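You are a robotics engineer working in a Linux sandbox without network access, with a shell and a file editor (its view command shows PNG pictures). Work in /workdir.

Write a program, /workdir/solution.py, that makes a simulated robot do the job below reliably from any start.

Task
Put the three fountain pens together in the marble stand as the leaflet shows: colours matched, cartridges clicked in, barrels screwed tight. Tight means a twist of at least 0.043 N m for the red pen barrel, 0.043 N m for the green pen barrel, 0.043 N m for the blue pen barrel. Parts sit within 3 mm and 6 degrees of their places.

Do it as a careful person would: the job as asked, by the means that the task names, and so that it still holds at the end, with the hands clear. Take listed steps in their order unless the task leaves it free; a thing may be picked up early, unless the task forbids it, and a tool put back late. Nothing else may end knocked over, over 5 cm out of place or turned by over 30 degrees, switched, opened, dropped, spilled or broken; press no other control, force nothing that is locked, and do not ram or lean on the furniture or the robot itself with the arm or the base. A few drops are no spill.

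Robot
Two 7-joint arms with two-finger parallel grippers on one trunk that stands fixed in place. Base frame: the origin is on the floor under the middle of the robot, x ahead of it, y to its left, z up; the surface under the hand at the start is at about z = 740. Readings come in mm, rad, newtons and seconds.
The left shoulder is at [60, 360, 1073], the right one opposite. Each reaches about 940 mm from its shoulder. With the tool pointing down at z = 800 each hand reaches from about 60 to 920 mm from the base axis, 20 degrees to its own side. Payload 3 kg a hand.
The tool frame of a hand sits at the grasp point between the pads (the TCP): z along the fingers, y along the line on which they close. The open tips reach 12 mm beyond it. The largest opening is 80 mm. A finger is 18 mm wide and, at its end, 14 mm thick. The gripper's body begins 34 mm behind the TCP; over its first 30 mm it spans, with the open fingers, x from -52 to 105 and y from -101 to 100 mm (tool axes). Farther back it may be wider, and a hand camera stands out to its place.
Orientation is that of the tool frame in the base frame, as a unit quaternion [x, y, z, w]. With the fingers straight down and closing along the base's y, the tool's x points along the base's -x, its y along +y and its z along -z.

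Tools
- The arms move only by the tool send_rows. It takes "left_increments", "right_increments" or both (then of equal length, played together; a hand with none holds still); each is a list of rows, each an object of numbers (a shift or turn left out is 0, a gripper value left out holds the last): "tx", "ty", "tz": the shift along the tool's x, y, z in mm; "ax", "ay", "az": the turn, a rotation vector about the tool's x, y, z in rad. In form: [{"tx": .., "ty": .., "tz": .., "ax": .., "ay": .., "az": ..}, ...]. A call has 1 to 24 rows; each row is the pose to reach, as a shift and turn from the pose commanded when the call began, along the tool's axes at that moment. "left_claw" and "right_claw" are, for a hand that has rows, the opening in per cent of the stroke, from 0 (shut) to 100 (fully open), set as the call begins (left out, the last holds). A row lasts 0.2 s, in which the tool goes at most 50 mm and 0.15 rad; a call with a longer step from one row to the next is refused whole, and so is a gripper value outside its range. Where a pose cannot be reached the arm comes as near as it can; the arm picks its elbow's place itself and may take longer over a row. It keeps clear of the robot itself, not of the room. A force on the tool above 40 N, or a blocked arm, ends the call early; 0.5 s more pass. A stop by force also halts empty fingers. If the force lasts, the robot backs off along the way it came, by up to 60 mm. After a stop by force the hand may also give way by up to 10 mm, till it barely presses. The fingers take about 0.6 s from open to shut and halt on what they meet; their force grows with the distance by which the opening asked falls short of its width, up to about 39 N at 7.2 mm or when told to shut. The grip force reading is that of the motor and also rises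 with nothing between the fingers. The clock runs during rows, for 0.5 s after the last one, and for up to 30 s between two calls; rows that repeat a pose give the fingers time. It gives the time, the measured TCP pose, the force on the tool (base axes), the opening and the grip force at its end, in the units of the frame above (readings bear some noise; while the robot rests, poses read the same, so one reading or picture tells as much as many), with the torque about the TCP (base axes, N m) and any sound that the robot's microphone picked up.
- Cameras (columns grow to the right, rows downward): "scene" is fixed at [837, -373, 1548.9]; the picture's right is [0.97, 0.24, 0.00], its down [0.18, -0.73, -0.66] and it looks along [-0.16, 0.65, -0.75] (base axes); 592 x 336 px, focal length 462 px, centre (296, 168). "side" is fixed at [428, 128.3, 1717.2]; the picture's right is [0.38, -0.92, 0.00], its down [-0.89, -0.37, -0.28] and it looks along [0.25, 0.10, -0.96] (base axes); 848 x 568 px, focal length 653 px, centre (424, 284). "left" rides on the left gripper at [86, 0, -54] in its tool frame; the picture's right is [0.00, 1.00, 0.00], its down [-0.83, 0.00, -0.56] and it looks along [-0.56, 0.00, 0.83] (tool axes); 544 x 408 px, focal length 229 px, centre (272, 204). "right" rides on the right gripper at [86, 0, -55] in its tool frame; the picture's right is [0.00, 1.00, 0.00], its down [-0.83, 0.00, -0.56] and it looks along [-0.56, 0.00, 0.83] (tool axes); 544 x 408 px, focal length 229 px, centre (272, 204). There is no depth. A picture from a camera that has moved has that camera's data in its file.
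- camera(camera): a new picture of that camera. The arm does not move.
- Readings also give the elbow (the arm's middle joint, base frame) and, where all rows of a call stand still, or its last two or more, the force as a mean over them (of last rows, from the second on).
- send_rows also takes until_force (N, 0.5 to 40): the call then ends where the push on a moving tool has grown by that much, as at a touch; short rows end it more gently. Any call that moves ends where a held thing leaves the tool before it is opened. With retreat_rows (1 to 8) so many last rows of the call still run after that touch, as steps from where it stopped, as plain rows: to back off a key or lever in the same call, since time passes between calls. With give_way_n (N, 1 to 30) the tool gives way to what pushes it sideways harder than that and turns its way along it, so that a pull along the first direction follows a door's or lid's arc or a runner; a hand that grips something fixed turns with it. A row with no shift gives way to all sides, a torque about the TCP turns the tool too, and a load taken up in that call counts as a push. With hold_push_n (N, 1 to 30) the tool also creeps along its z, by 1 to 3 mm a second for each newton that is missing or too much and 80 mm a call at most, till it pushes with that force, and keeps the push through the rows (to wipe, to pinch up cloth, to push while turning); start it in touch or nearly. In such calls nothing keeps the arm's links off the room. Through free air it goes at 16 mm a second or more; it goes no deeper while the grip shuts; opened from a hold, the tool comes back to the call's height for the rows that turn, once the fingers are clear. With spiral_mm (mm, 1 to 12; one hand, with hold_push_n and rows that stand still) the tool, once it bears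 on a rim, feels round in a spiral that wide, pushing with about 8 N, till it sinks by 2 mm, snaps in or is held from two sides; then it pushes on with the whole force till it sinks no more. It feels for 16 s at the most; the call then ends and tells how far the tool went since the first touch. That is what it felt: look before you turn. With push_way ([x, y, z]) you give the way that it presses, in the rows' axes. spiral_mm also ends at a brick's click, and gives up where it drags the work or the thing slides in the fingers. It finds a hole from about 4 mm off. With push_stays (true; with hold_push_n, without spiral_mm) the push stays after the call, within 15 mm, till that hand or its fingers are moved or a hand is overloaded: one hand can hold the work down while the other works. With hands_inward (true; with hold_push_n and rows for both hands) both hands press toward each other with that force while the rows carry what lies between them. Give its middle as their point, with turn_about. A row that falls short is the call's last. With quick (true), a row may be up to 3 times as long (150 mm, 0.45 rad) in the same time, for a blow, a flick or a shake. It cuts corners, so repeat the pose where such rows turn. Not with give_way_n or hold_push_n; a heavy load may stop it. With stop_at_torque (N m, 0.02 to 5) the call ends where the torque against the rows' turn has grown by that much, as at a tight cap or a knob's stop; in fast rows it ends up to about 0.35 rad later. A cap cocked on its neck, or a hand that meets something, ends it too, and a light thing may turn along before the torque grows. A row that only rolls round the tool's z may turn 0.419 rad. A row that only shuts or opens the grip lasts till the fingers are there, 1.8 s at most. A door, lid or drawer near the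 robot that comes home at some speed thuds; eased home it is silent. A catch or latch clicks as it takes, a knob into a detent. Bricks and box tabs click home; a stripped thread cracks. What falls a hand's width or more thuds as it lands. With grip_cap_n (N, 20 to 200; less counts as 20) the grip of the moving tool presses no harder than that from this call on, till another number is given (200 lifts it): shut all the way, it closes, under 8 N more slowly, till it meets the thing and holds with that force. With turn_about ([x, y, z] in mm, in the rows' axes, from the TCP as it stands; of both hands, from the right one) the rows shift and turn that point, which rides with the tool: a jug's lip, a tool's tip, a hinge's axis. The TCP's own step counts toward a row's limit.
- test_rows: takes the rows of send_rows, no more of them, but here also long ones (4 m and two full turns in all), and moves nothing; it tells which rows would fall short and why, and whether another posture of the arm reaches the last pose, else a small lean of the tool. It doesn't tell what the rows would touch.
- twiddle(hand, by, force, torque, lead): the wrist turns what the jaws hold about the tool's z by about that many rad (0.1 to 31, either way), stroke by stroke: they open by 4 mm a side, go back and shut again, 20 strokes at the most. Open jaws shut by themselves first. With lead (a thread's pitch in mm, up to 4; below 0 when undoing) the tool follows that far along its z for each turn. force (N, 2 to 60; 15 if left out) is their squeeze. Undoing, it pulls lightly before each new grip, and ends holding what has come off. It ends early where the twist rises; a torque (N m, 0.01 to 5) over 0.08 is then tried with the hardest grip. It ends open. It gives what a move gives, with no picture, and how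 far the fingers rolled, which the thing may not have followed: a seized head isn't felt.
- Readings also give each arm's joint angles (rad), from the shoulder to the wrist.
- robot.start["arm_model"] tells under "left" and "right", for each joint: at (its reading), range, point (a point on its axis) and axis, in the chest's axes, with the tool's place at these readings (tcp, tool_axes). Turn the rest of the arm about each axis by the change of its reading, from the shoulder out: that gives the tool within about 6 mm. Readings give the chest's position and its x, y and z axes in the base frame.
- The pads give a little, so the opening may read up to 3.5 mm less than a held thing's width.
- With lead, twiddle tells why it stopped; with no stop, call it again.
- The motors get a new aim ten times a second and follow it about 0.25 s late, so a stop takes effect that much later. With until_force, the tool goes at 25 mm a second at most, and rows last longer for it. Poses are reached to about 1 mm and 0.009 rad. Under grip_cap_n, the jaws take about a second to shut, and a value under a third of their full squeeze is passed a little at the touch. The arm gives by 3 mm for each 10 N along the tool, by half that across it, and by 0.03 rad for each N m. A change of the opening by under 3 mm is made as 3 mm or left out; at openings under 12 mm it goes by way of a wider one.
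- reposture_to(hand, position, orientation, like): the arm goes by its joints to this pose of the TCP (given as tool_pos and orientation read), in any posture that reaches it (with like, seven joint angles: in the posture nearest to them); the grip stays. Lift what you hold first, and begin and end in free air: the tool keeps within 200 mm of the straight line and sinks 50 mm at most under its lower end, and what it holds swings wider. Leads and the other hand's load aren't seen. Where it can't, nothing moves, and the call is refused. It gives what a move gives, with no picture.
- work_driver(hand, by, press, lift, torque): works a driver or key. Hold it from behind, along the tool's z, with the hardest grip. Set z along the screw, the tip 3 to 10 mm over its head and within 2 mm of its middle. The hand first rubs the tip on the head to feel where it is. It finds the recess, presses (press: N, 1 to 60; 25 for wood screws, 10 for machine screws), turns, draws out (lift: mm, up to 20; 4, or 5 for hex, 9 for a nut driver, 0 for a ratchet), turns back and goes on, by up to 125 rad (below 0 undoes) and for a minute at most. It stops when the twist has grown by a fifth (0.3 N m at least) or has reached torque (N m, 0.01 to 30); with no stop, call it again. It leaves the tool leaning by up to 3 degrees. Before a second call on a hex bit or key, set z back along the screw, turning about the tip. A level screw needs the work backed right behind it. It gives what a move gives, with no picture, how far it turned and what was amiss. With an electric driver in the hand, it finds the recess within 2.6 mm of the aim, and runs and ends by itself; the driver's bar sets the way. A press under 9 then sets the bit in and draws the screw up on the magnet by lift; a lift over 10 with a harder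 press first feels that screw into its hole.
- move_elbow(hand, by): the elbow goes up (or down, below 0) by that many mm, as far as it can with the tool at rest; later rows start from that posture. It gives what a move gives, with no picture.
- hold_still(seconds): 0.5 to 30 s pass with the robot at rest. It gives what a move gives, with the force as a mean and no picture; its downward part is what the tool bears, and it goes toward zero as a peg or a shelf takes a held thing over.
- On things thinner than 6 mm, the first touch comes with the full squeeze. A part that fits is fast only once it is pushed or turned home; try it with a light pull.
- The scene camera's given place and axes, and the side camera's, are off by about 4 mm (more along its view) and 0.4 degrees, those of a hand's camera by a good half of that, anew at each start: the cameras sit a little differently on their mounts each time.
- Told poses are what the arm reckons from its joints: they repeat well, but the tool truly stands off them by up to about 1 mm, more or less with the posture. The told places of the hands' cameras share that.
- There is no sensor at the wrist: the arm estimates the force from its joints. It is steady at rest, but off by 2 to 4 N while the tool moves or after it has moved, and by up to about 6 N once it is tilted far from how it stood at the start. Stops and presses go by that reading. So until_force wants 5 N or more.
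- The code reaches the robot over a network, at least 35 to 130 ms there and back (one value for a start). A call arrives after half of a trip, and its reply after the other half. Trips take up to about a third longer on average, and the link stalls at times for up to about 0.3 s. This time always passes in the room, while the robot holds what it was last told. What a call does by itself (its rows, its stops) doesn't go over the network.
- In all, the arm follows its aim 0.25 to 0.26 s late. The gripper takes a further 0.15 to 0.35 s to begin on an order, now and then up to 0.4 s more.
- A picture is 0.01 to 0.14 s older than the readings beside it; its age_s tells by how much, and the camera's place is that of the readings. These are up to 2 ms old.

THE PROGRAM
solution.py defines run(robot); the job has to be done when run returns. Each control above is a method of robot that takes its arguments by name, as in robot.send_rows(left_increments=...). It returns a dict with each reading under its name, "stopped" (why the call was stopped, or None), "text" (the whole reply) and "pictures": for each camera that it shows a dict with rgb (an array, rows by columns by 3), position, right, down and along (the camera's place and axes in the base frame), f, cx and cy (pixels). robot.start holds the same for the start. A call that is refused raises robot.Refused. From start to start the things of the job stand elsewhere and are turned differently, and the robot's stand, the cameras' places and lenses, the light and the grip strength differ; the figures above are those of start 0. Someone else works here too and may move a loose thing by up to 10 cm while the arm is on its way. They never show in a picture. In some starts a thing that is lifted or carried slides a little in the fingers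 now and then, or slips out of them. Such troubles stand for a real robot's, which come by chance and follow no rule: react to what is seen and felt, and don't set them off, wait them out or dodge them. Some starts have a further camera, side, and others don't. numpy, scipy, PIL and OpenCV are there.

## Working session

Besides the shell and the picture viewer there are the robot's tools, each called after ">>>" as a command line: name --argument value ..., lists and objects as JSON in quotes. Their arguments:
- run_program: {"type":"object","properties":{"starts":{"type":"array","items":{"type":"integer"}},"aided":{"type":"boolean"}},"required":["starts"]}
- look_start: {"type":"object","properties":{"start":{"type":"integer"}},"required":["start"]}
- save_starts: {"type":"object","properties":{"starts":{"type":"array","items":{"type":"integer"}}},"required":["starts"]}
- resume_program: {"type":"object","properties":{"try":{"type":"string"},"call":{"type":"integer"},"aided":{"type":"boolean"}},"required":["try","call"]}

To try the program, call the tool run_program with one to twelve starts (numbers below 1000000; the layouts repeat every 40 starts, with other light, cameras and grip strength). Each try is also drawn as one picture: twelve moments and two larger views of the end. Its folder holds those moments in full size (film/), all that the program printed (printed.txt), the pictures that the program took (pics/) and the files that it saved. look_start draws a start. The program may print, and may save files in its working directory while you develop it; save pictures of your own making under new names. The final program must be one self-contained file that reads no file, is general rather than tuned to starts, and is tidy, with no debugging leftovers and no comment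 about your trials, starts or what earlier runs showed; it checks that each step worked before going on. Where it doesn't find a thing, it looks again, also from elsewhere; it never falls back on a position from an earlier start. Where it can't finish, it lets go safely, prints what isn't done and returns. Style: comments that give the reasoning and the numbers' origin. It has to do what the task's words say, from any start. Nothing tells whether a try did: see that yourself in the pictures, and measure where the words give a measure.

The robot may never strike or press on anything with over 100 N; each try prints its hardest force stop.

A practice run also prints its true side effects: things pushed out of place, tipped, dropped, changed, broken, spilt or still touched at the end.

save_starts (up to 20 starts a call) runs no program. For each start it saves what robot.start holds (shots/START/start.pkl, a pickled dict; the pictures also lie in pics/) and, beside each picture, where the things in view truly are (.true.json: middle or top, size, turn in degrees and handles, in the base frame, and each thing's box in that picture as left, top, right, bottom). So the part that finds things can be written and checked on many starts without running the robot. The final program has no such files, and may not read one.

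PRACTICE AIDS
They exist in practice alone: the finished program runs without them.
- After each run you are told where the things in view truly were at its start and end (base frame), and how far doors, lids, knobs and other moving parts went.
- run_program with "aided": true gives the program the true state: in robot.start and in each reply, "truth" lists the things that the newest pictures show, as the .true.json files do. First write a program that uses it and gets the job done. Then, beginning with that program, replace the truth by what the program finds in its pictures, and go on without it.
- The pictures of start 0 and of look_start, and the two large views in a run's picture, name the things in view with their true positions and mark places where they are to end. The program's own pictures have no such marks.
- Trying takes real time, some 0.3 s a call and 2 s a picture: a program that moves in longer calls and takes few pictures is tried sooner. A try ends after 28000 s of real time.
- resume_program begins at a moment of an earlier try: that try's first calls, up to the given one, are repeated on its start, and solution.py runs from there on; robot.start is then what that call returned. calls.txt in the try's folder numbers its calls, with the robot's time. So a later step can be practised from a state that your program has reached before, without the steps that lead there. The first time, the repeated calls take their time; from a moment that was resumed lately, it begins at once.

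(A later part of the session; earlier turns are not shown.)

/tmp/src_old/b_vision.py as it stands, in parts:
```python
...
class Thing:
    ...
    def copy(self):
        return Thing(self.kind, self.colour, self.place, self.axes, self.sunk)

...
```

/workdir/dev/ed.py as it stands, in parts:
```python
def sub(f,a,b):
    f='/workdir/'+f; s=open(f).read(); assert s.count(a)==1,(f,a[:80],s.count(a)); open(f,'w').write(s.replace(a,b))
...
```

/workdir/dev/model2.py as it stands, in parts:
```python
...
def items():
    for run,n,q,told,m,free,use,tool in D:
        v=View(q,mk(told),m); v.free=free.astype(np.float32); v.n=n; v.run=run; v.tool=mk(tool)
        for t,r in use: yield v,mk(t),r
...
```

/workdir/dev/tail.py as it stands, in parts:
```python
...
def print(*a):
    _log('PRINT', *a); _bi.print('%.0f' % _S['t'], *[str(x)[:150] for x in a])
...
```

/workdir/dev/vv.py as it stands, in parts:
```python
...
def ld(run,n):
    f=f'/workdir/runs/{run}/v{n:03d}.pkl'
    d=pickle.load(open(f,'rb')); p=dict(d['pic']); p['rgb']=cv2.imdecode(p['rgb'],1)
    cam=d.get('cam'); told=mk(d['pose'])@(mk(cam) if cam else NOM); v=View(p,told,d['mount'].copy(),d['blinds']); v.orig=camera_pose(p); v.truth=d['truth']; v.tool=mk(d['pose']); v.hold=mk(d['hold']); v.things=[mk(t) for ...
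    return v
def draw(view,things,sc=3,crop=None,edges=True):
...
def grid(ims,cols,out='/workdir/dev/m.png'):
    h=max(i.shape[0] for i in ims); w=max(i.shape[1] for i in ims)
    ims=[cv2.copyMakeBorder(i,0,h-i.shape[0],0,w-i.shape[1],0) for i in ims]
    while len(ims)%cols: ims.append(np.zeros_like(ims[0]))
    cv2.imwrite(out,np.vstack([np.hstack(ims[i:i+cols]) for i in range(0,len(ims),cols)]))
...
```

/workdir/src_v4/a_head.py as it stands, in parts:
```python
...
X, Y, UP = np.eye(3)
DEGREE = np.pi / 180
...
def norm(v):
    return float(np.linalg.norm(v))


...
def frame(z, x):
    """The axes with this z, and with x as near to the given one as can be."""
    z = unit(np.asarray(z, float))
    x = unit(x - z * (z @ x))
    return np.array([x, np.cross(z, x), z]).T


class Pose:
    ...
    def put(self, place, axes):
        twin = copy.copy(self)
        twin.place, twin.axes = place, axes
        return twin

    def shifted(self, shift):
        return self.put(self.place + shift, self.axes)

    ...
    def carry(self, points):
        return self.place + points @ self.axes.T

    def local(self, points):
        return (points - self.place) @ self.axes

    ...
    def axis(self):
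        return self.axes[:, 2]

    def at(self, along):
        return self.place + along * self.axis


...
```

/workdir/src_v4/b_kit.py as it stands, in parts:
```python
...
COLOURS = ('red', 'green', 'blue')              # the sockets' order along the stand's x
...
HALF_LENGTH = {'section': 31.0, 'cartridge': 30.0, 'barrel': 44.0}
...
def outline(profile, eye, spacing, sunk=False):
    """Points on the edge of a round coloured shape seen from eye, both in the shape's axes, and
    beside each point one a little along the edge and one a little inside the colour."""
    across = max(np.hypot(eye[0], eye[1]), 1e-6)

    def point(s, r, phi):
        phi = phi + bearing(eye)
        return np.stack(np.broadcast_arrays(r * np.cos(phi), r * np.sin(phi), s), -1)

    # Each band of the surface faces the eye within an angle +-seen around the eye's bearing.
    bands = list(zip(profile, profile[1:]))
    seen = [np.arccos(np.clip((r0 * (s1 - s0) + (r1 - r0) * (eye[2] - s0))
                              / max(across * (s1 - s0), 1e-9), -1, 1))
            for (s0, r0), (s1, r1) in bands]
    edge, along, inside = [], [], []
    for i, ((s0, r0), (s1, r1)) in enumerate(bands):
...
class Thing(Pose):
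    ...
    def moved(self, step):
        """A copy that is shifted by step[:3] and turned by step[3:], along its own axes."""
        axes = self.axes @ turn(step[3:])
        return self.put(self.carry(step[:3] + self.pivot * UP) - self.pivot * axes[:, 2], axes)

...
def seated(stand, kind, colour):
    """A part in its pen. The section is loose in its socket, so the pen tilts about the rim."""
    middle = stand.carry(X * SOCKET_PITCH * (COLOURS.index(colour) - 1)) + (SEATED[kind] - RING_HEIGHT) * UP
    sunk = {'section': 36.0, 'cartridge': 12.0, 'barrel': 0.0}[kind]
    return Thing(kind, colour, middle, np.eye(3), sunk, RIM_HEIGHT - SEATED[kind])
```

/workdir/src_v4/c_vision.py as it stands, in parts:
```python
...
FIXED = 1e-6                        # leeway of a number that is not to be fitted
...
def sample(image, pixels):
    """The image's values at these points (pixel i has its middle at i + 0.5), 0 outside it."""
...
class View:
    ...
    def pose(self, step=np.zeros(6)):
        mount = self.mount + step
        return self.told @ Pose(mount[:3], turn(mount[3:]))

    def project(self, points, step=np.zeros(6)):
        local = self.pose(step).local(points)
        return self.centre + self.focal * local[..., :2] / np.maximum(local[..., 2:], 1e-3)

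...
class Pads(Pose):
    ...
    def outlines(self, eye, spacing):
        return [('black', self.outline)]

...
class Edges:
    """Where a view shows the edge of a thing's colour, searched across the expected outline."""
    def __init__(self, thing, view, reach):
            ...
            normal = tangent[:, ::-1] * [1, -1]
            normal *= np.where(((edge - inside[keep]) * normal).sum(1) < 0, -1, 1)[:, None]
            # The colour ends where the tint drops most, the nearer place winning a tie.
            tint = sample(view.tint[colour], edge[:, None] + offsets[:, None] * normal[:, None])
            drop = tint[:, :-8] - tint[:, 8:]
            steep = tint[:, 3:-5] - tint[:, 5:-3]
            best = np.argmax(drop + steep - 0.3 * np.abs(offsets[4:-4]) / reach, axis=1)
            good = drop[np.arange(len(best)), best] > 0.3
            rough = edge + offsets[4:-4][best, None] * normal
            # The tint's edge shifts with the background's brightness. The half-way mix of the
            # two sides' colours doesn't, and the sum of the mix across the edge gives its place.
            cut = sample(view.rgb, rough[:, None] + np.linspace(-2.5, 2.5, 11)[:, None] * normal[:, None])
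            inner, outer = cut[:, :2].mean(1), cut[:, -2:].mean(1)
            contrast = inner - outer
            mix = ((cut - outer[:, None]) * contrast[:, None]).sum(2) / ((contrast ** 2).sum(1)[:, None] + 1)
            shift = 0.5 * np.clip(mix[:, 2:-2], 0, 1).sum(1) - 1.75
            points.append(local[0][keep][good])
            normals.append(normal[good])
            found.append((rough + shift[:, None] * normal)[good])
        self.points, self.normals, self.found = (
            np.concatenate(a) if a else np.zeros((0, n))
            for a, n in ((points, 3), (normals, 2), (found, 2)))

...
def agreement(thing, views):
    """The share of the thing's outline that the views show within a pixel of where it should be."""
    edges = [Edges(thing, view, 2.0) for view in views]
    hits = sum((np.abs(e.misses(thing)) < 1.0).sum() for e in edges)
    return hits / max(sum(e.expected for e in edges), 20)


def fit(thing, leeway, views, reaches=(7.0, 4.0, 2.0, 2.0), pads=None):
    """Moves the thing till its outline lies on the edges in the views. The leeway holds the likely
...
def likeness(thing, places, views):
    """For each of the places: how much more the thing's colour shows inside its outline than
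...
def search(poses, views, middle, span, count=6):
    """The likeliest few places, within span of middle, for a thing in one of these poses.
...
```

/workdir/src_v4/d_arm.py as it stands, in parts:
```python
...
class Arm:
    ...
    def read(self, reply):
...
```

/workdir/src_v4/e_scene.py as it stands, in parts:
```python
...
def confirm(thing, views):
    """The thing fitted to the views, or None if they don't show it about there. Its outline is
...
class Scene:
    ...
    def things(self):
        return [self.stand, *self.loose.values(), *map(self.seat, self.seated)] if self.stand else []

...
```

```bash
cd /workdir; python3 - <<'E'
import re,glob
for f in sorted(glob.glob('runs/033*/log.txt')):
    L=open(f).read()
    for m in re.finditer(r'took (\w+) cartridge@(\[.*?\]).*?\n(.*?)(click|PRINT[^\n]*)',L,re.S):
        b=m[3]
        if 'hand_over' in b: continue
        holds=re.findall(r'hold \w+ cartridge@(\[.*?\])/(\[.*?\]) agree (\S+)',b); mo=re.findall(r'mouth \[.*?\] off (\[.*?\])',b)
        sends=[l for l in b.split('\n') if ' send ' in l]
        k=[i for i,l in enumerate(sends)]
        tail=b[b.rfind('mouth'):].split('\n')[1:-1]
        zs=[re.search(r'\] \[(.*?)\] z',l)[1].split()[-1]+('S' if ', 3]' in l else '') for l in tail if ' send ' in l]
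        print(f[14:18],m[1][0],m[2].replace(' ',','),holds[-1][0],holds[-1][2],mo[-1],zs,m[4][:20] if m[4]!='click' else '')
E
```

```text
1007 b [-14.8,,,0.,,,22.6] [-15.2   0.2  22.8] 0.89 [  0.   0. -18.] ['875.'] 
1007 g [,5.,,0.,27.] [ 4.6  0.  27.9] 0.95 [  0.3   0.1 -18. ] ['875.8'] 
1007 r [,5.,,-0.,,26.8] [ 4.5 -0.  27.9] 0.92 [  0.3   0.1 -18. ] ['875.2'] 
1009 r [-9.5,,0.,,25.6] [-9.8  0.1 25.7] 1.00 [  0.   -0.3 -18. ] ['874.5'] 
1009 g [,5.,,-0.,,26.8] [ 4.4 -0.  28.1] 0.94 [  0.3   0.3 -18. ] ['874.6'] 
1009 b [,4.8,,0.,,26.9] [ 4.5  0.1 27.9] 0.94 [  0.1  -0.2 -18. ] ['874.3'] 
1015 b [,4.8,-0.,,27.5] [ 4.6  0.1 29. ] 0.96 [  0.1  -0.4 -18. ] ['875.'] 
1015 g [,5.1,-0.,,27.,] [ 4. -0. 28.] 0.95 [ -0.1  -0.2 -18. ] ['874.4'] 
1015 r [,6.4,,0.,,27.9] [ 6.3  0.1 29.2] 0.96 [  0.4  -0.  -18. ] ['876.'] 
1016 r [,5.,-0.,27.] [ 4.3 -0.  27.5] 0.92 [  0.   -0.3 -18. ] ['874.8'] 
1016 b [,5.2,,0.,,26.9] [ 4.7  0.1 27.1] 0.99 [  0.2  -0.1 -18. ] ['874.6'] 
1017 b [,4.9,-0.,,26.9] [ 4.6  0.1 27.9] 0.93 [ -0.   0. -18.] ['875.6'] 
1017 g [,5.,,-0.,,26.8] [ 4.5 -0.1 27.4] 0.94 [  0.1  -0.1 -18. ] ['886.4', '875.8S'] 
1017 r [,5.1,,0.,,27.3] [ 4.7  0.2 28. ] 0.93 [  0.1  -0.2 -18. ] ['875.9'] 
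1018 r [,5.2,,0.,,27.,] [ 4.9  0.  28.2] 0.93 [  0.2   0.1 -18. ] ['885.2', '873.9S'] 
1018 b [,5.4,-0.,,27.,] [ 5.7  0.  28.6] 0.95 [  0.1  -0.3 -18. ] ['875.4'] 
1018 g [,5.4,-0.,,26.6] [ 4.8 -0.1 28. ] 0.95 [  0.   -0.5 -18. ] ['874.8'] 
1019 r [,5.1,,0.,,27.,] [ 4.8  0.1 27.9] 0.94 [ -0.1   0.2 -18. ] ['875.6'] 
1019 g [,4.9,,0.,,26.9] [ 4.3  0.1 27.9] 0.93 [  0.   -0.2 -18. ] ['875.8'] 
1019 b [,4.9,-0.,,26.7] [ 4.4  0.  28.1] 0.96 [  0.2  -0.6 -18. ] ['875.4'] 
1020 b [,4.9,,0.,,27.,] [ 4.3  0.  28.5] 0.94 [ -0.2   0.1 -18. ] ['875.'] 
1020 g [,4.5,,0.,,26.8] [ 3.7 -0.1 28. ] 0.95 [ -0.   -0.2 -18. ] ['884.7', '883.9S'] PRINT the green cart
1020 r [,4.7,-0.,,26.7] [ 4.5 -0.  27.8] 0.93 [ -0.1  -0.3 -18. ] ['884.7', '884.2S'] PRINT the red cartri
1021 b [,4.8,-0.,,27.1] [ 4.8 -0.1 28.9] 0.95 [  0.1  -0.1 -18. ] ['875.5'] 
1021 g [,5.,,-0.,,27.1] [ 4.8  0.  27.6] 0.91 [ -0.    0.3 -18. ] ['875.5'] 
1021 r [,4.9,-0.,,27.3] [ 4.9 -0.  28.6] 0.93 [  0.3   0.3 -18. ] ['875.2'] 
1022 r [,5.3,-0.,,27.4] [ 5.  -0.1 28.8] 0.93 [ -0.1  -0.1 -18. ] ['875.7'] 
1022 g [,5.2,,0.,,27.1] [ 4.5  0.1 28.4] 0.95 [  0.1  -0.1 -18. ] ['875.3'] 
1022 b [,4.7,,0.,,26.8] [ 5.6  0.2 29. ] 0.93 [  0.1  -0.2 -18. ] ['886.', '874.7S'] 
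1023 b [,4.7,-0.,,27.1] [ 4.1 -0.  27.5] 0.91 [ -0.   -0.1 -18. ] ['875.2'] 
1023 g [,5.3,-0.,,27.3] [ 4.7 -0.1 27.7] 0.91 [ -0.1  -0.2 -18. ] ['875.1'] 
1023 r [,4.4,-0.,,27.5] [ 3.7 -0.  28.8] 0.94 [  0.2   0.3 -18. ] ['875.1'] 
1035 r [,5.2,-0.,,26.6] [ 4.5 -0.1 27.3] 0.92 [  0.2  -0.1 -18. ] ['874.7'] 
1035 g [,5.4,-0.,,27.,] [ 4.5  0.  27.8] 0.89 [ -0.2  -0.2 -18. ] ['874.5'] 
1035 b [,5.6,-0.,,27.,] [ 4.8  0.  28.3] 0.75 [  0.1   0.2 -18. ] ['874.9'] 
```

```bash
cd /workdir/dev; cat slides.py; cat watch.py | head -40; python3 vv.py 033_start1020 2 4 190,130,350,330 $(grep -A14 'took green cartridge' ../runs/033_start1020/log.txt | grep -o 'look left v[0-9]*' | head -2 | grep -o '[0-9]*$')
```

```text
import re,sys,glob,numpy as np
for f in sys.argv[1:]:
    last=None;prev='';snag=False
    for l in open(f+'/log.txt'):
        if 'WATCH' in l:
            v=np.array(re.search(r'\[(.*?)\]',l).group(1).split(),float)
            if 'first' in l: snag=False
            elif not snag and np.linalg.norm(v-last)>2.2:
                print(f[-7:],l[:12],' '.join(l.split()[4:7]),(v-last).round(1),'axis pitch',re.search(r'prior (\[.*?\])',l).group(1),l.split('tilt')[1].strip(),'|',' '.join(prev.split()[2:6]))
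            last=v
        elif ' send ' in l or ' repo ' in l:
            prev=l; snag|='8.0, 4]' in l
# watch the held part after every call
_c0 = Arm.call; _W = {}
def _cw(self, control, goal, **k):
    _c0(self, control, goal, **k)
    for a in _S['job'].arms:
        if a.hold:
            _S['calls'] += 1
            r = a.robot.camera(camera=a.hand); T = {x['name']: x for x in r.get('truth') or []}
            x = T.get(f'{a.hold.colour} {_NAMES[a.hold.kind]}')
            if not x: _log('   watch', a.hand, 'unseen'); continue
            loc = a.pose.local(np.array(x['centre'])); key = (a.hand, a.hold.name)
            exp = np.degrees(np.arccos(min(1, (a.pose @ a.hold).axis[2])))
            if key not in _W or norm(loc - _W[key]) > 2.2 or abs(exp - x['tilt']) > 4:
                _log('   WATCH', 'first' if key not in _W else 'CHANGE', a.hand, a.hold, loc, 'prior', a.hold.place, 'tilt', x['tilt'], 'exp %.0f' % exp)
                _W[key] = loc
        else:
            for key in [k_ for k_ in _W if k_[0] == a.hand]: del _W[key]
Arm.call = _cw
```

View /workdir/dev/m.png

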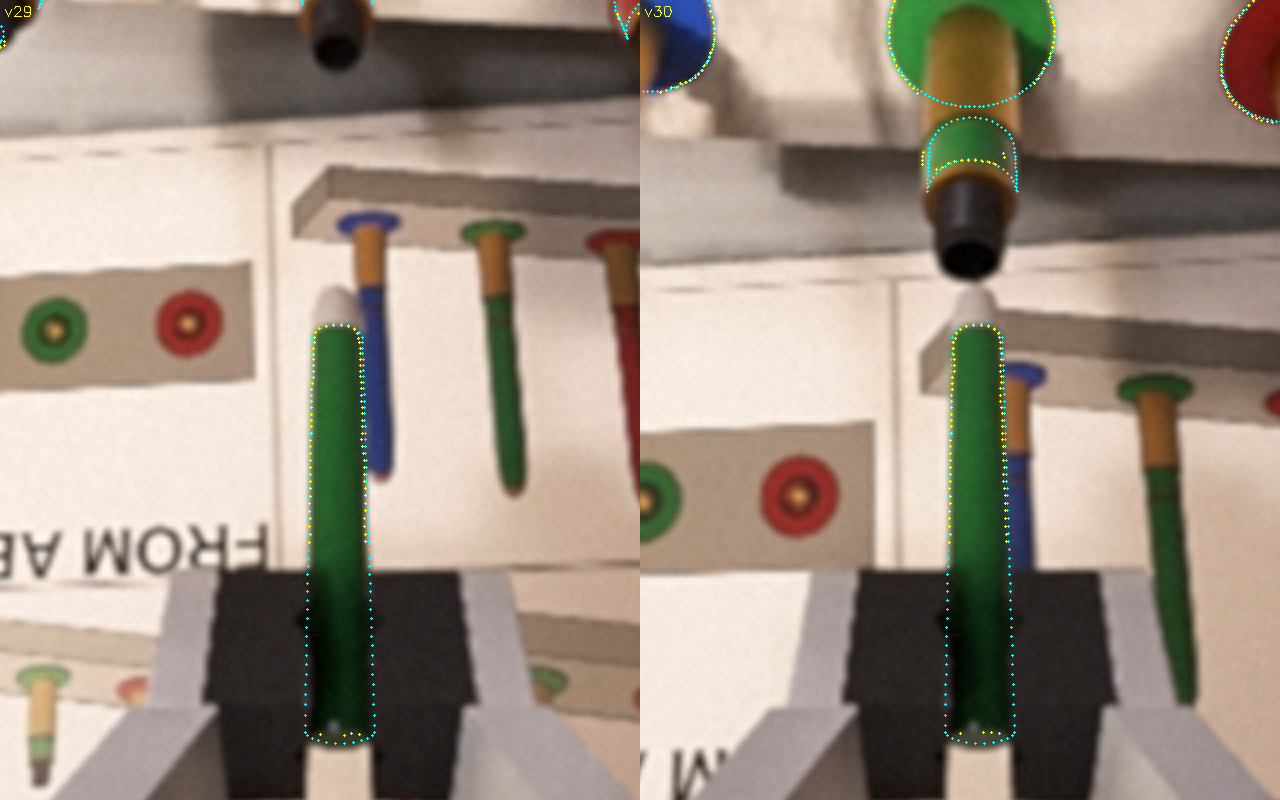

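```bash
cd /workdir/dev; cat > hb.py <<'E'
from vv import *
import re,os
R={}; G=([1,.3,1.5,.005,.015],[1,.3,.5,.005,.015],[1,.3,4,.005,.15])
for run in sys.argv[1:]:
    run=os.path.basename(run)
    L=open(f'/workdir/runs/{run}/log.txt').read()
    for n in re.findall(r'look \w+ v(\d+)\n[^\n]*  hold ',L)[1::2]:
        v=ld(run,int(n)); h=v.tool@v.hold; F=frame(UP,v.tool.axes[:,0]); half=HALF_LENGTH[h.kind]
        row=[]
        for g in G:
            s=fit(h,np.array(g+[FIXED]),[v],reaches=(12.,7.,4.,2.,2.))
            row.append([*((s.at(-half)-h.at(-half))@F),(s.axis-h.axis)@F[:,0]*57.3,agreement(s,[v])])
        if abs(row[2][3])<4: R.setdefault(h.kind,[]).append(row)
        else: print(run,n,h,np.array(row[2]))
for k,r in R.items(): print(k,len(r)); print(np.hstack([np.mean(r,0),np.std(r,0)]))
E
python3 hb.py ../runs/033*
python3 - <<'E'
from ed import *
cut('src/c_vision.py',"            rough = edge + offsets[4:-4][best, None] * normal","        self.points, self.normals",'''            spot = edge + offsets[4:-4][best, None] * normal
            # The tint's edge shifts with the background's brightness. The half-way mix of the
            # two sides' colours doesn't, and the sum of the mix across the edge gives its place.
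            for _ in range(2):
                cut = sample(view.rgb, spot[:, None] + np.linspace(-2.5, 2.5, 11)[:, None] * normal[:, None])
                inner, outer = cut[:, :2].mean(1), cut[:, -2:].mean(1)
                contrast = inner - outer
                mix = ((cut - outer[:, None]) * contrast[:, None]).sum(2) / ((contrast ** 2).sum(1)[:, None] + 1)
                spot = spot + (0.5 * np.clip(mix[:, 2:-2], 0, 1).sum(1, keepdims=True) - 1.75) * normal
            points.append(local[0][keep][good])
            normals.append(normal[good])
            found.append(spot[good])
''')
E
python3 hb.py ../runs/033*
```

```text
033_start1020 40 green cartridge [ 6.5   0.19 -0.77 -7.11  0.95]
033_start1020 55 red cartridge [ 6.9   0.11 -0.38 -7.45  0.96]
section 35
[[ 0.06 -0.01  0.23 -0.08  0.8   0.5   0.12  1.06  0.22  0.05]
 [-0.1  -0.01  0.11 -0.07  0.79  1.04  0.11  0.42  0.3   0.08]
 [ 0.21 -0.01  0.2  -0.3   0.81  0.82  0.11  1.26  0.9   0.05]]
cartridge 37
[[-0.77 -0.03 -0.93  0.4   0.93  0.5   0.11  0.46  0.23  0.04]
 [-0.14 -0.03 -0.13  0.11  0.92  0.6   0.11  0.12  0.25  0.04]
 [-1.87 -0.03 -1.5   1.92  0.96  1.25  0.1   0.54  1.35  0.04]]
barrel 35
[[-0.2  -0.06 -0.43  0.07  0.79  0.54  0.37  0.56  0.23  0.08]
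 [-0.11 -0.05 -0.24  0.15  0.79  0.52  0.37  0.32  0.27  0.08]
 [-0.21 -0.06 -0.47  0.07  0.79  0.61  0.37  0.59  0.43  0.08]]
033_start1020 40 green cartridge [ 7.74  0.18 -0.11 -8.3   0.97]
033_start1020 55 red cartridge [ 7.2   0.1  -0.24 -7.7   0.95]
section 35
[[ 0.17 -0.02  0.3  -0.15  0.79  0.46  0.13  1.05  0.18  0.06]
 [-0.02 -0.02  0.13 -0.15  0.78  1.03  0.13  0.41  0.27  0.08]
 [ 0.41 -0.01  0.23 -0.53  0.8   0.76  0.13  1.26  0.82  0.06]]
cartridge 37
[[-0.67 -0.03 -0.83  0.34  0.93  0.5   0.1   0.52  0.23  0.04]
 [-0.12 -0.03 -0.09  0.08  0.92  0.59  0.11  0.11  0.25  0.05]
 [-1.76 -0.03 -1.43  1.81  0.95  1.31  0.1   0.67  1.4   0.05]]
barrel 35
[[-0.09 -0.06 -0.34  0.07  0.77  0.52  0.39  0.56  0.24  0.08]
 [-0.02 -0.06 -0.19  0.12  0.76  0.51  0.39  0.32  0.28  0.08]
 [-0.1  -0.06 -0.37  0.08  0.76  0.6   0.39  0.58  0.44  0.08]]
```

```bash
cd /workdir/dev; git -C /workdir status >/dev/null 2>&1; cp ../src_v4/c_vision.py ../src/c_vision.py; cat > z.py <<'E'
from vv import *
import re,os
ims=[]
for run in ('033_start1020','033_start1007','033_start1015','033_start1021'):
    L=open(f'/workdir/runs/{run}/log.txt').read()
    for n in re.findall(r'look \w+ v(\d+)\n[^\n]*  hold \w+ cartridge',L)[1:7:2]:
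        v=ld(run,int(n)); h=v.tool@v.hold
        c=v.project(h.at(28)[None])[0].astype(int)
        v.rgb0=v.rgb.copy(); 
        e=Edges(h,v,2.0); sc=8
        im=cv2.resize((255*(v.rgb[...,::-1]/255)**0.6).astype(np.uint8),None,fx=sc,fy=sc,interpolation=cv2.INTER_CUBIC)
        for p in v.project(h.carry(h.outlines(h.local(v.pose().place),1.0)[0][1][0])): cv2.circle(im,tuple((p*sc).astype(int).tolist()),2,(255,255,0),-1)
        for p in e.found: cv2.circle(im,tuple((p*sc).astype(int).tolist()),2,(0,255,255),-1)
        ims.append(im[(c[1]-14)*sc:(c[1]+18)*sc,(c[0]-18)*sc:(c[0]+18)*sc])
grid(ims,4)
E
python3 z.py
```

```text
(no output)
```

View /workdir/dev/m.png

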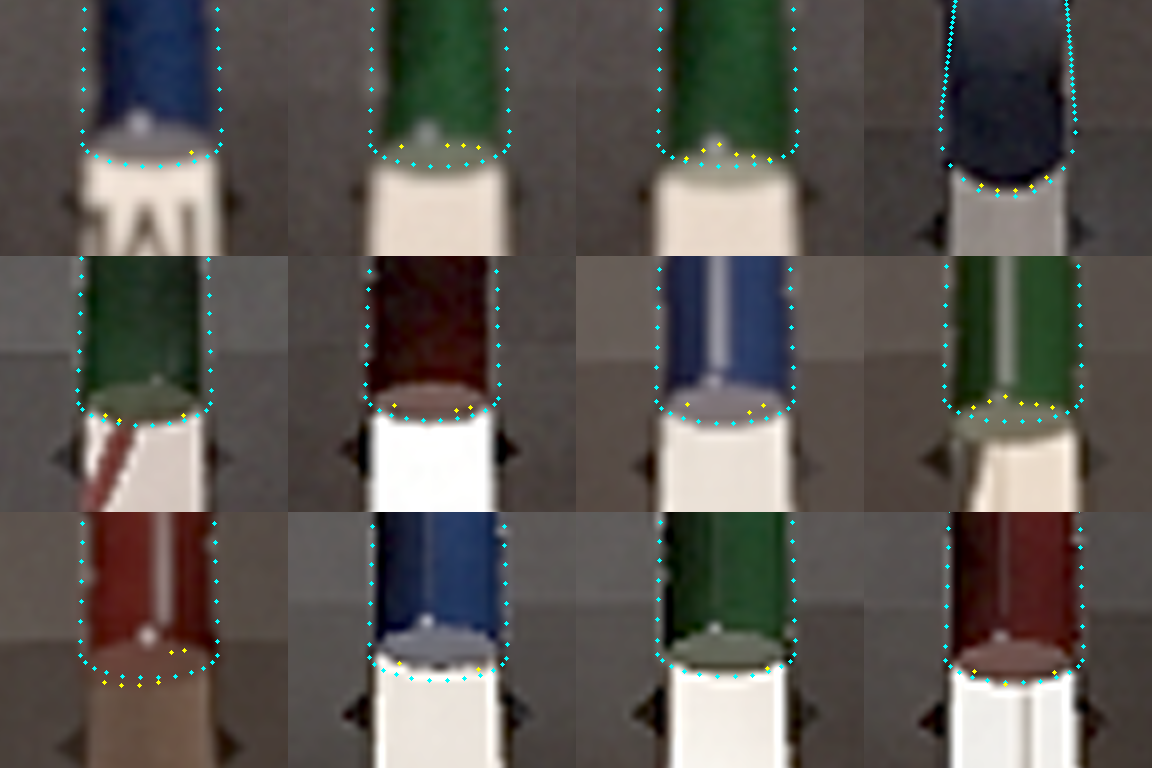

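```bash
cd /workdir/dev; cat > z2.py <<'E'
from vv import *
import re,os
R=[]
for run in sorted(glob.glob('../runs/033*')):
    run=os.path.basename(run)
    L=open(f'/workdir/runs/{run}/log.txt').read()
    for n,k,c in re.findall(r'look \w+ v(\d+)\n[^\n]*  (hold|confirm OK) (\w+) cartridge',L):
        v=ld(run,int(n))
        h=v.tool@v.hold if k=='hold' else confirm([t for t in v.things if t.name==('cartridge',c)][0],[v])
        if h is None: continue
        eye=h.local(v.pose().place)-29.5*UP
        a=np.degrees(np.arccos(eye[2]/norm(eye)))
        R.append((a,sample(v.tint[c],v.project(h.at(29.5)[None]))[0],COLOURS.index(c),k=='hold'))
R=np.array(R)
for lo in range(20,85,5):
    m=(R[:,0]>=lo)&(R[:,0]<lo+5)
    if m.any(): print(lo,m.sum(),[np.percentile(R[m&(R[:,2]==i),1],[10,50,90]) if (m&(R[:,2]==i)).any() else None for i in range(3)],R[m,3].mean())
E
python3 z2.py
```

```text
20 2 [None, None, array([0.87, 0.88, 0.89])] 1.0
25 2 [array([1., 1., 1.]), None, None] 0.0
35 25 [array([1., 1., 1.]), array([1., 1., 1.]), array([1., 1., 1.])] 0.08
40 10 [array([1., 1., 1.]), None, array([1., 1., 1.])] 0.0
50 22 [array([1., 1., 1.]), array([1., 1., 1.]), array([1., 1., 1.])] 0.0
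55 39 [array([1., 1., 1.]), array([0.94, 1.  , 1.  ]), array([1., 1., 1.])] 0.0
60 5 [array([1., 1., 1.]), array([1., 1., 1.]), array([1., 1., 1.])] 0.0
65 24 [array([0.01, 0.08, 0.43]), array([0.05, 0.09, 0.16]), array([0.  , 0.  , 0.08])] 1.0
70 50 [array([0.  , 0.33, 0.75]), array([0.  , 0.16, 0.38]), array([0.  , 0.02, 0.31])] 1.0
```

```bash
cd /workdir/dev; python3 - <<'E'
from ed import *
sub('src/b_kit.py','''    across = max(np.hypot(eye[0], eye[1]), 1e-6)

''','''    across = max(np.hypot(eye[0], eye[1]), 1e-6)
    if profile[-1][0] == profile[-2][0] and eye[2] - profile[-1][0] < across / 2:
        profile = profile[:-1]      # seen at under 27 degrees, a glossy flat end mirrors the room

''')
E
python3 hb.py ../runs/033*; python3 pk.py ../runs/033* | tail -14
```

```text
033_start1020 35 green cartridge [ 4.76  0.04  1.29 -5.32  0.99]
033_start1020 40 green cartridge [ 8.46  0.17  0.33 -9.09  0.96]
033_start1020 50 red cartridge [ 5.11  0.12  0.81 -5.6   0.96]
033_start1020 55 red cartridge [ 8.79  0.11  0.74 -9.36  0.97]
section 35
[[ 0.06 -0.01  0.23 -0.08  0.8   0.5   0.12  1.06  0.22  0.05]
 [-0.1  -0.01  0.11 -0.07  0.79  1.04  0.11  0.42  0.3   0.08]
 [ 0.21 -0.01  0.2  -0.3   0.81  0.82  0.11  1.26  0.9   0.05]]
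cartridge 35
[[ 0.18 -0.03  0.38 -0.19  0.97  0.37  0.11  0.43  0.21  0.04]
 [-0.06 -0.03  0.12 -0.12  0.95  0.48  0.11  0.14  0.23  0.04]
 [ 0.49 -0.03  0.44 -0.67  0.98  0.67  0.1   0.47  0.69  0.04]]
barrel 35
[[-0.2  -0.06 -0.43  0.07  0.79  0.54  0.37  0.56  0.23  0.08]
 [-0.11 -0.05 -0.24  0.15  0.79  0.52  0.37  0.32  0.27  0.08]
 [-0.21 -0.06 -0.47  0.07  0.79  0.61  0.37  0.59  0.43  0.08]]
cartridge 35
[[-0.29 -0.07  0.7   0.61  1.99  1.76]
 [-0.1   0.19  0.85  0.56  1.76  1.43]
 [-0.11  0.11  1.08  0.53  3.55  1.42]
 [-0.15  0.1   1.07  0.53  3.52  1.43]
 [-0.05  0.13  0.96  0.51  3.27  1.23]
 [-0.08  0.13  0.95  0.51  3.25  1.24]]
barrel 35
[[-0.15 -0.08  0.92  0.89  2.14  2.6 ]
 [-0.02 -0.13  0.86  0.71  1.82  2.73]
 [ 0.29 -0.13  0.89  0.73  2.13  2.49]
 [ 0.26 -0.13  0.88  0.73  2.18  2.48]
 [ 0.17 -0.14  0.88  0.72  1.9   2.56]
 [ 0.14 -0.14  0.86  0.72  1.92  2.56]]
```

```bash
cd /workdir/dev; cat > sc.py <<'E'
from vv import *
import re,os
R=[]; ims=[]
for run in sorted(glob.glob('../runs/033*')):
    run=os.path.basename(run)
    L=open(f'/workdir/runs/{run}/log.txt').read()
    for m in re.finditer(r' screw \[barrel, (\w+)\](.*?  gap .*?)  gap ',L,re.S):
        c=m[1]; ns=[int(x) for x in re.findall(r'look \w+ v(\d+)',m[2])]
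        a,b=ld(run,ns[-2]),ld(run,ns[-1])
        row=[]
        for zp,tp,own in ((1.5,.04,0),(6,.04,0),(6,.02,0),(6,.04,1),(6,.02,1)):
            out=[]
            for v in (a,b):
                st=a.things[0]
                if own: st=fit(st,np.array([9,9,FIXED,FIXED,FIXED,.1]),[v])
                s=seated(st,'barrel',c); f=fit(s.shifted(-1.5*UP),np.array([.3,.3,zp,tp,tp,FIXED]),[v])
                out.append(f.place[2]-s.place[2]+3)
            row+= [[out[0],out[1],out[0]-out[1]]]
        R.append(row)
        if row[3][2]<2 or len(ims)<2:
            print(run,c,ns[-2:],np.array(row)[:,2],'lean %.0f'%(np.arccos(-a.tool.axis[2])/DEGREE))
            if len(ims)<8: ims+=[draw(v,[fit(seated(a.things[0],'barrel',c).shifted(-1.5*UP),np.array([.3,.3,6,.04,.04,FIXED]),[v])],3,(210,130,335,380)) for v in (a,b)]
R=np.array(R); print(len(R)); print(np.hstack([R.mean(0),R.std(0),R.min(0)[:,2:],R.max(0)[:,2:]])); grid(ims,4)
E
python3 sc.py
```

```text
033_start1007 blue [47, 48] [3.17 3.22 3.24 3.15 3.21] lean 36
033_start1015 green [53, 54] [0.58 0.98 1.71 1.03 1.72] lean 0
033_start1019 green [53, 54] [1.15 1.79 2.1  1.97 2.45] lean 0
033_start1020 green [73, 74] [1.33 1.94 2.5  1.56 2.16] lean 0
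35
[[2.84 0.83 2.02 0.76 0.82 0.52 0.58 3.27]
 [3.29 0.66 2.63 1.02 0.97 0.49 0.98 3.39]
 [3.13 0.42 2.71 0.76 0.81 0.37 1.71 3.36]
 [3.29 0.7  2.59 1.02 0.92 0.46 1.03 3.34]
 [3.16 0.48 2.68 0.75 0.77 0.34 1.72 3.36]]
```

View /workdir/dev/m.png

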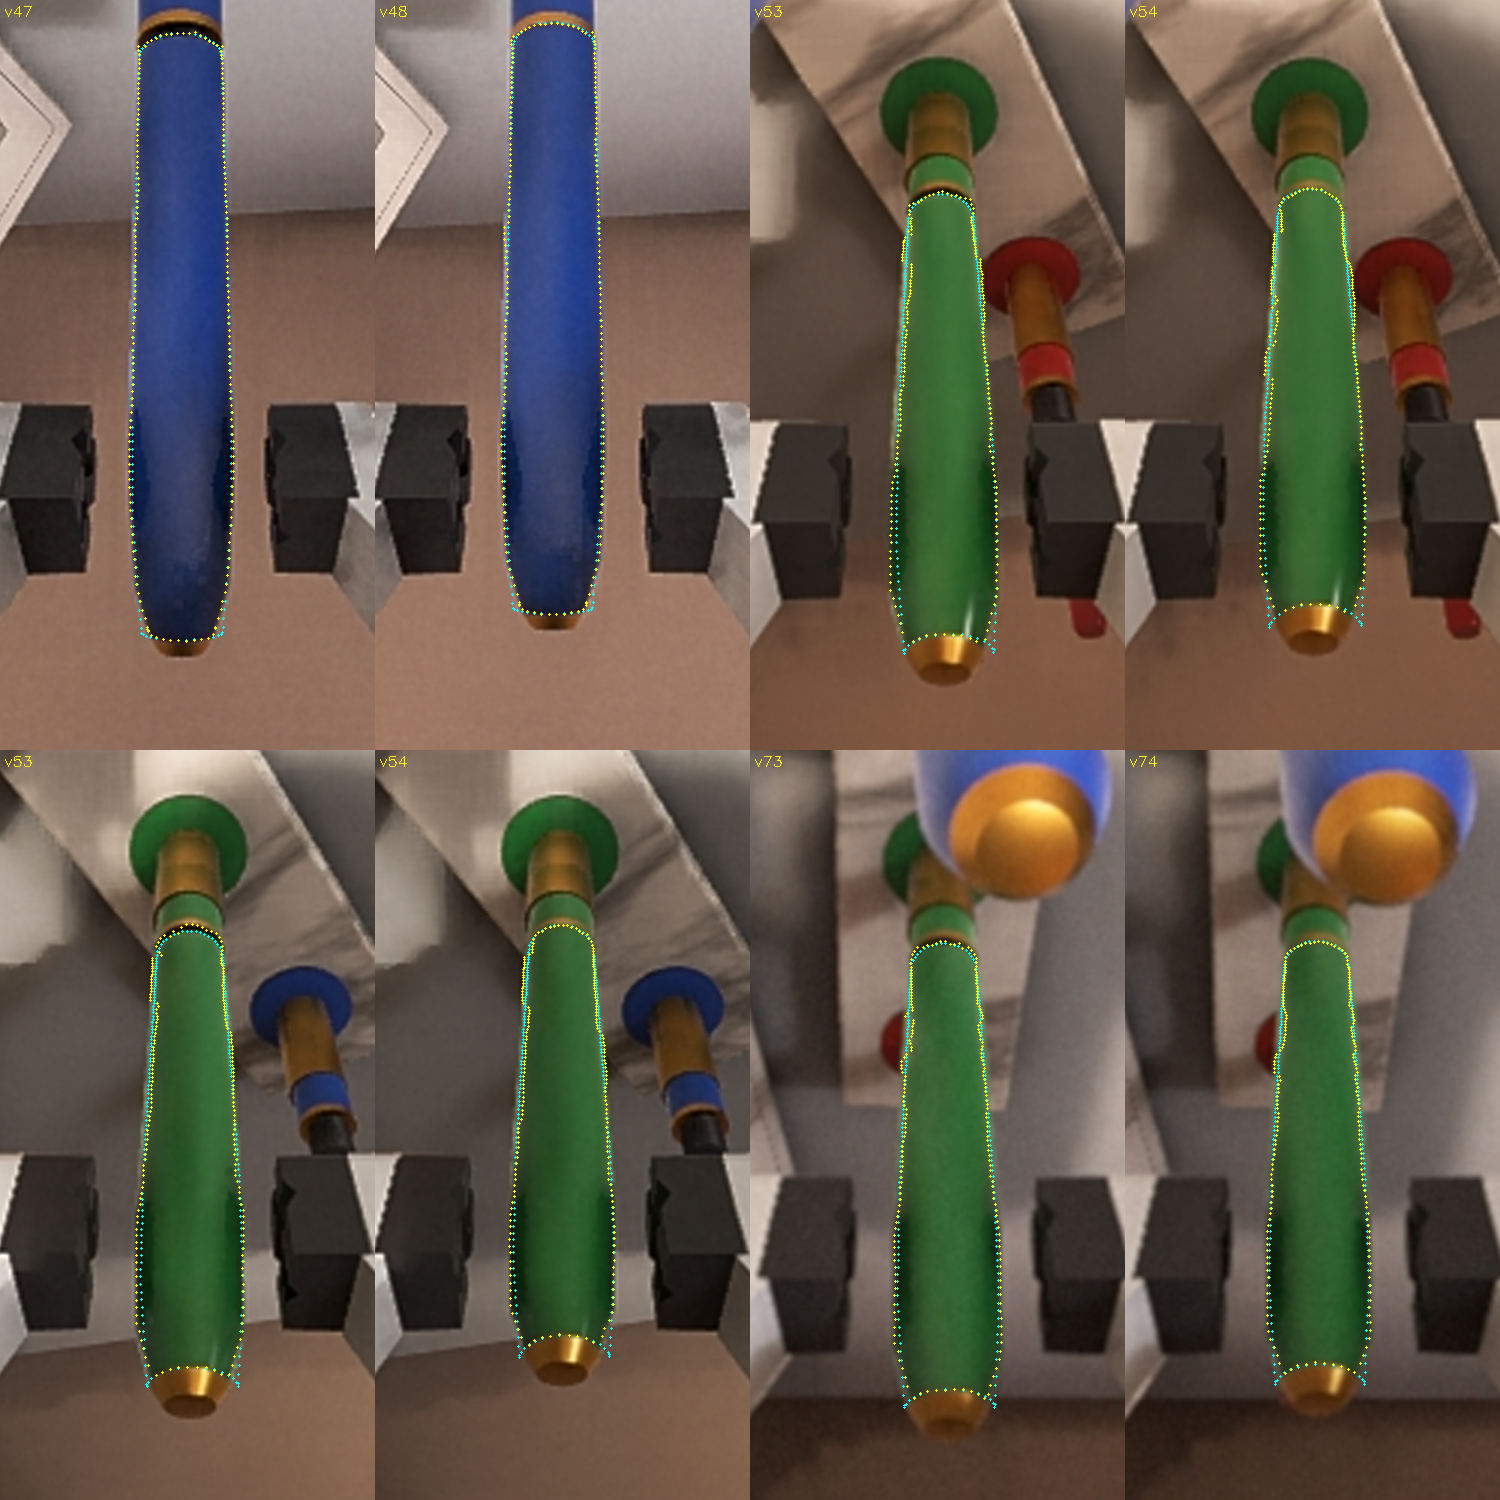

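```bash
cd /workdir/dev; sed -i 's/((1.5,.04,0),(6,.04,0),(6,.02,0),(6,.04,1),(6,.02,1))/((6,.02,0),(6,.01,0),(6,.005,0),(6,.01,1),(6,.005,1))/' sc.py; python3 sc.py
```

```text
033_start1007 blue [47, 48] [3.24 3.21 3.25 2.33 2.13] lean 36
35
[[ 3.13  0.42  2.71  0.76  0.81  0.37  1.71  3.36]
 [ 2.92  0.07  2.84  0.52  0.59  0.27  2.3   3.38]
 [ 2.81 -0.12  2.93  0.46  0.51  0.25  2.45  3.39]
 [ 2.96  0.17  2.79  0.51  0.49  0.26  2.27  3.37]
 [ 2.86 -0.02  2.88  0.46  0.41  0.26  2.13  3.38]]
```

```bash
cd /workdir/dev; cat > hs.py <<'E'
from vv import *
import re,os
def measure(part,view):
    usual=fit(part,np.array([1.0,0.3,1.5,0.005,0.015,FIXED]),[view],(12.,7.,4.,2.,2.))
    slid=[fit(part.moved(np.array([0,0,s,0,t,0])),np.array([1.0,0.3,6.0,0.005,0.15,FIXED]),[view],(12.,7.,4.,2.,2.)) for s,t in STARTS]
    best=max(slid,key=lambda t:agreement(t,[view]))
    a=agreement(best,[view]),agreement(usual,[view])
    far=norm(best.axis-part.axis)>3*DEGREE or norm(best.at(part.pivot)-part.at(part.pivot))>3.5
    return (best if far and a[0]>a[1]+MARGIN else usual),a
STARTS=[(0,0),(-7,0),(7,0),(0,.17),(0,-.17)]; MARGIN=0.0
R={}
rng=np.random.default_rng(0)
for run in sys.argv[1:]:
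    run=os.path.basename(run)
    L=open(f'/workdir/runs/{run}/log.txt').read()
    for n in re.findall(r'look \w+ v(\d+)\n[^\n]*  hold ',L)[1::2]:
        v=ld(run,int(n)); h=v.tool@v.hold; F=frame(UP,v.tool.axes[:,0]); half=HALF_LENGTH[h.kind]
        ref=fit(h,np.array([1,.3,1.5,.005,.015,FIXED]),[v],(12.,7.,4.,2.,2.))
        row=[]
        for s,t in ((0,0),(3,0),(6,0),(10,0),(-6,0),(0,.08),(0,-.08),(0,.25),(0,-.25),(5,.1)):
            p=h.moved(np.array([0,0,s,0,t,0])); p.pivot=h.pivot
            m,a=measure(p,v); row.append([*((m.at(-half)-ref.at(-half))@F)[[0,2]],np.degrees(norm(m.axis-ref.axis))])
        R.setdefault(h.kind,[]).append(row)
for k,r in R.items(): r=np.abs(r); print(k,len(r)); print(np.hstack([np.median(r,0),np.percentile(r,90,axis=0),r.max(0)]))
E
time python3 hs.py ../runs/033_start10{07,09,15,17,18,21}
```

```text
section 18
[[0.   0.   0.   0.   0.   0.   2.57 0.27 3.43]
 [0.48 0.49 0.19 0.57 0.62 0.46 0.95 0.67 1.54]
 [0.3  0.52 0.37 1.   1.04 1.63 2.41 1.24 3.16]
 [0.39 0.28 0.46 1.09 1.15 1.15 2.39 1.26 3.14]
 [0.94 0.89 0.35 1.15 1.26 2.02 2.56 1.42 3.42]
 [0.3  0.06 0.43 1.16 0.46 1.88 3.06 0.55 4.19]
 [0.25 0.18 0.34 0.65 0.5  1.12 2.17 0.52 2.83]
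 [0.31 0.19 0.77 0.86 0.32 1.43 2.69 0.38 3.61]
 [0.25 0.25 0.38 0.65 0.68 1.05 1.42 1.09 1.77]
 [0.44 0.28 0.45 0.66 0.48 1.16 2.14 0.87 3.15]]
cartridge 18
[[ 0.    0.    0.    0.    0.    0.    0.    0.    0.  ]
 [ 0.32  0.34  0.11  0.56  0.87  0.18  0.68  1.25  0.44]
 [ 0.39  0.34  0.21  0.8   0.72  0.86  1.04  0.82  1.35]
 [ 0.27  0.07  0.38  0.8   0.49  1.    1.02  0.72  1.36]
 [ 0.19  0.08  0.45  0.87  0.54  1.38  1.17  4.37  1.51]
 [ 0.25  0.05  0.52  1.02  0.53  1.75  2.23  1.05  3.58]
 [ 0.2   0.04  0.33  0.6   0.42  0.95  0.97  0.95  1.29]
 [ 0.26  0.11  0.7   0.66  0.3   1.36  1.07  0.46  1.69]
 [ 0.17  0.06  0.34  0.78  0.37  1.24 21.8   2.93 21.38]
 [ 0.3   0.17  0.4   0.77  0.71  0.81  1.17  1.16  1.15]]
barrel 18
[[0.   0.   0.   0.   0.   0.   0.   0.   0.  ]
 [0.12 0.26 0.2  0.23 0.36 0.27 0.43 0.44 0.57]
 [0.12 0.13 0.21 0.31 0.4  0.51 0.47 0.51 0.72]
 [0.1  0.1  0.23 0.44 0.83 0.75 2.19 2.67 2.06]
 [0.12 0.22 0.29 0.34 0.68 0.63 0.36 0.74 0.81]
 [0.05 0.07 0.19 0.11 0.17 0.34 0.16 0.72 0.54]
 [0.04 0.09 0.18 0.16 0.36 0.39 0.23 0.6  0.43]
 [0.06 0.06 0.14 0.18 0.12 0.38 0.33 0.35 0.56]
 [0.07 0.1  0.26 0.23 0.5  0.44 1.54 0.65 1.66]
 [0.11 0.16 0.22 0.35 0.65 0.78 3.74 5.77 4.24]]
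real	0m41.397s
user	0m39.983s
sys	0m0.070s
```

```bash
cd /workdir/dev; python3 - <<'E'
s=open('hs.py').read()
i=s.index('def measure'); j=s.index('R={}')
s=s[:i]+'''def measure(part,view):
    reaches=(12.,7.,4.,2.,2.)
    usual=fit(part,np.array([1.0,0.3,1.5,0.005,0.015,FIXED]),[view],reaches)
    guesses=[]
    for tilt in np.arange(-60,61,5)*DEGREE:
        t=part.moved(np.array([0,0,0,0,tilt,0])); places=t.place+np.arange(-15,16,3)[:,None]*t.axis
        sc=likeness(t,places,[view])-0.004*np.abs(np.arange(-15,16,3))-0.2*abs(tilt)
        guesses.append((sc.max(),t.put(places[sc.argmax()],t.axes)))
    guesses=[g for _,g in sorted(guesses,key=lambda g:-g[0])[:NG]]
    slid=[fit(g,np.array([1.0,0.3,6.0,0.005,0.15,FIXED]),[view],reaches) for g in [part]+guesses]
    best=max(slid,key=lambda t:agreement(t,[view]))
    a=agreement(best,[view]),agreement(usual,[view])
    far=norm(best.axis-part.axis)>4*DEGREE or norm(best.at(part.pivot)-part.at(part.pivot))>3.5
    return (best if far and a[0]>a[1] else usual),a
NG=4
'''+s[j:]
s=s.replace('(5,.1))','(5,.1),(0,.6),(0,-.6))')
open('hs2.py','w').write(s)
E
time python3 hs2.py ../runs/033_start10{07,09,15,17,18,21}
```

```text
section 18
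[[0.   0.   0.   0.   0.   0.   0.   0.   0.  ]
 [0.44 0.57 0.19 0.61 0.95 1.38 0.74 1.13 1.62]
 [0.64 0.98 0.77 1.25 1.75 1.88 2.16 1.86 3.37]
 [0.69 1.23 1.56 1.55 1.92 2.1  2.12 2.16 3.71]
 [0.96 0.89 0.35 1.15 1.35 1.29 2.56 1.54 3.42]
 [1.12 0.44 1.91 2.56 0.68 3.76 3.06 0.71 4.19]
 [0.24 0.13 0.39 0.65 0.51 1.12 2.17 1.09 2.83]
 [0.26 0.14 0.57 0.86 0.29 1.43 2.65 0.38 3.57]
 [0.25 0.26 0.49 0.77 0.58 1.38 1.42 1.42 1.77]
 [0.47 0.45 0.66 0.89 1.07 1.8  2.19 1.92 3.24]
 [0.46 0.31 1.15 0.82 0.48 2.17 3.68 0.75 5.09]
 [0.31 0.33 0.58 0.84 1.46 1.39 1.57 2.33 2.07]]
cartridge 18
[[ 0.    0.    0.    0.    0.    0.    0.    0.    0.  ]
 [ 0.31  0.32  0.11  0.48  1.01  0.18  0.68  2.52  1.08]
 [ 0.15  0.27  0.23  0.74  0.65  1.24  1.04  0.71  1.35]
 [ 0.21  0.3   0.66  0.64  0.55  1.49  1.    0.85  2.  ]
 [ 0.23  0.2   0.52  0.69  0.52  1.19  1.    0.61  1.4 ]
 [ 0.29  0.14  0.46  2.63  0.46  3.7   3.    0.72  3.95]
 [ 0.19  0.05  0.33  0.87  0.42  1.27  3.08  0.78  3.49]
 [ 0.22  0.08  0.55  0.66  0.38  1.36  1.07  0.57  1.69]
 [ 0.19  0.05  0.35  0.59  0.38  0.86  0.91  0.51  1.25]
 [ 0.21  0.19  0.57  0.77  0.71  1.11  1.17  1.16  1.36]
 [ 0.22  0.05  0.62  0.63  0.37  1.25  1.17  0.57  2.18]
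 [ 0.21  0.13  0.53  5.52  4.17  4.99 10.19  7.89  8.23]]
barrel 18
[[ 0.    0.    0.    0.    0.    0.    0.    0.    0.  ]
 [ 0.12  0.14  0.17  0.23  0.36  0.26  0.26  0.79  0.29]
 [ 0.08  0.11  0.19  0.19  0.35  0.42  0.22  0.75  0.51]
 [ 0.2   0.27  0.36  0.32  0.57  0.6   0.45  1.6   0.67]
 [ 0.15  0.27  0.4   0.5   0.97  1.03  1.81  4.04  2.65]
 [ 0.06  0.05  0.14  0.12  0.14  0.33  0.18  0.35  0.54]
 [ 0.05  0.1   0.17  0.95  0.65  2.34  1.44  0.82  2.53]
 [ 0.12  0.12  0.35  1.82  0.65  1.58  3.    0.75  2.64]
 [ 0.15  0.09  0.28  0.56  0.36  0.54  1.29  0.63  0.78]
 [ 0.09  0.19  0.21  0.26  0.39  0.6   3.74  5.77  4.24]
 [ 2.97  0.46  2.7   7.21  0.83  5.95 10.11 15.52  8.55]
 [ 0.62  0.48  0.94  7.23  1.96  5.58 10.51  8.97 13.96]]
real	0m57.650s
user	0m54.532s
sys	0m0.136s
```

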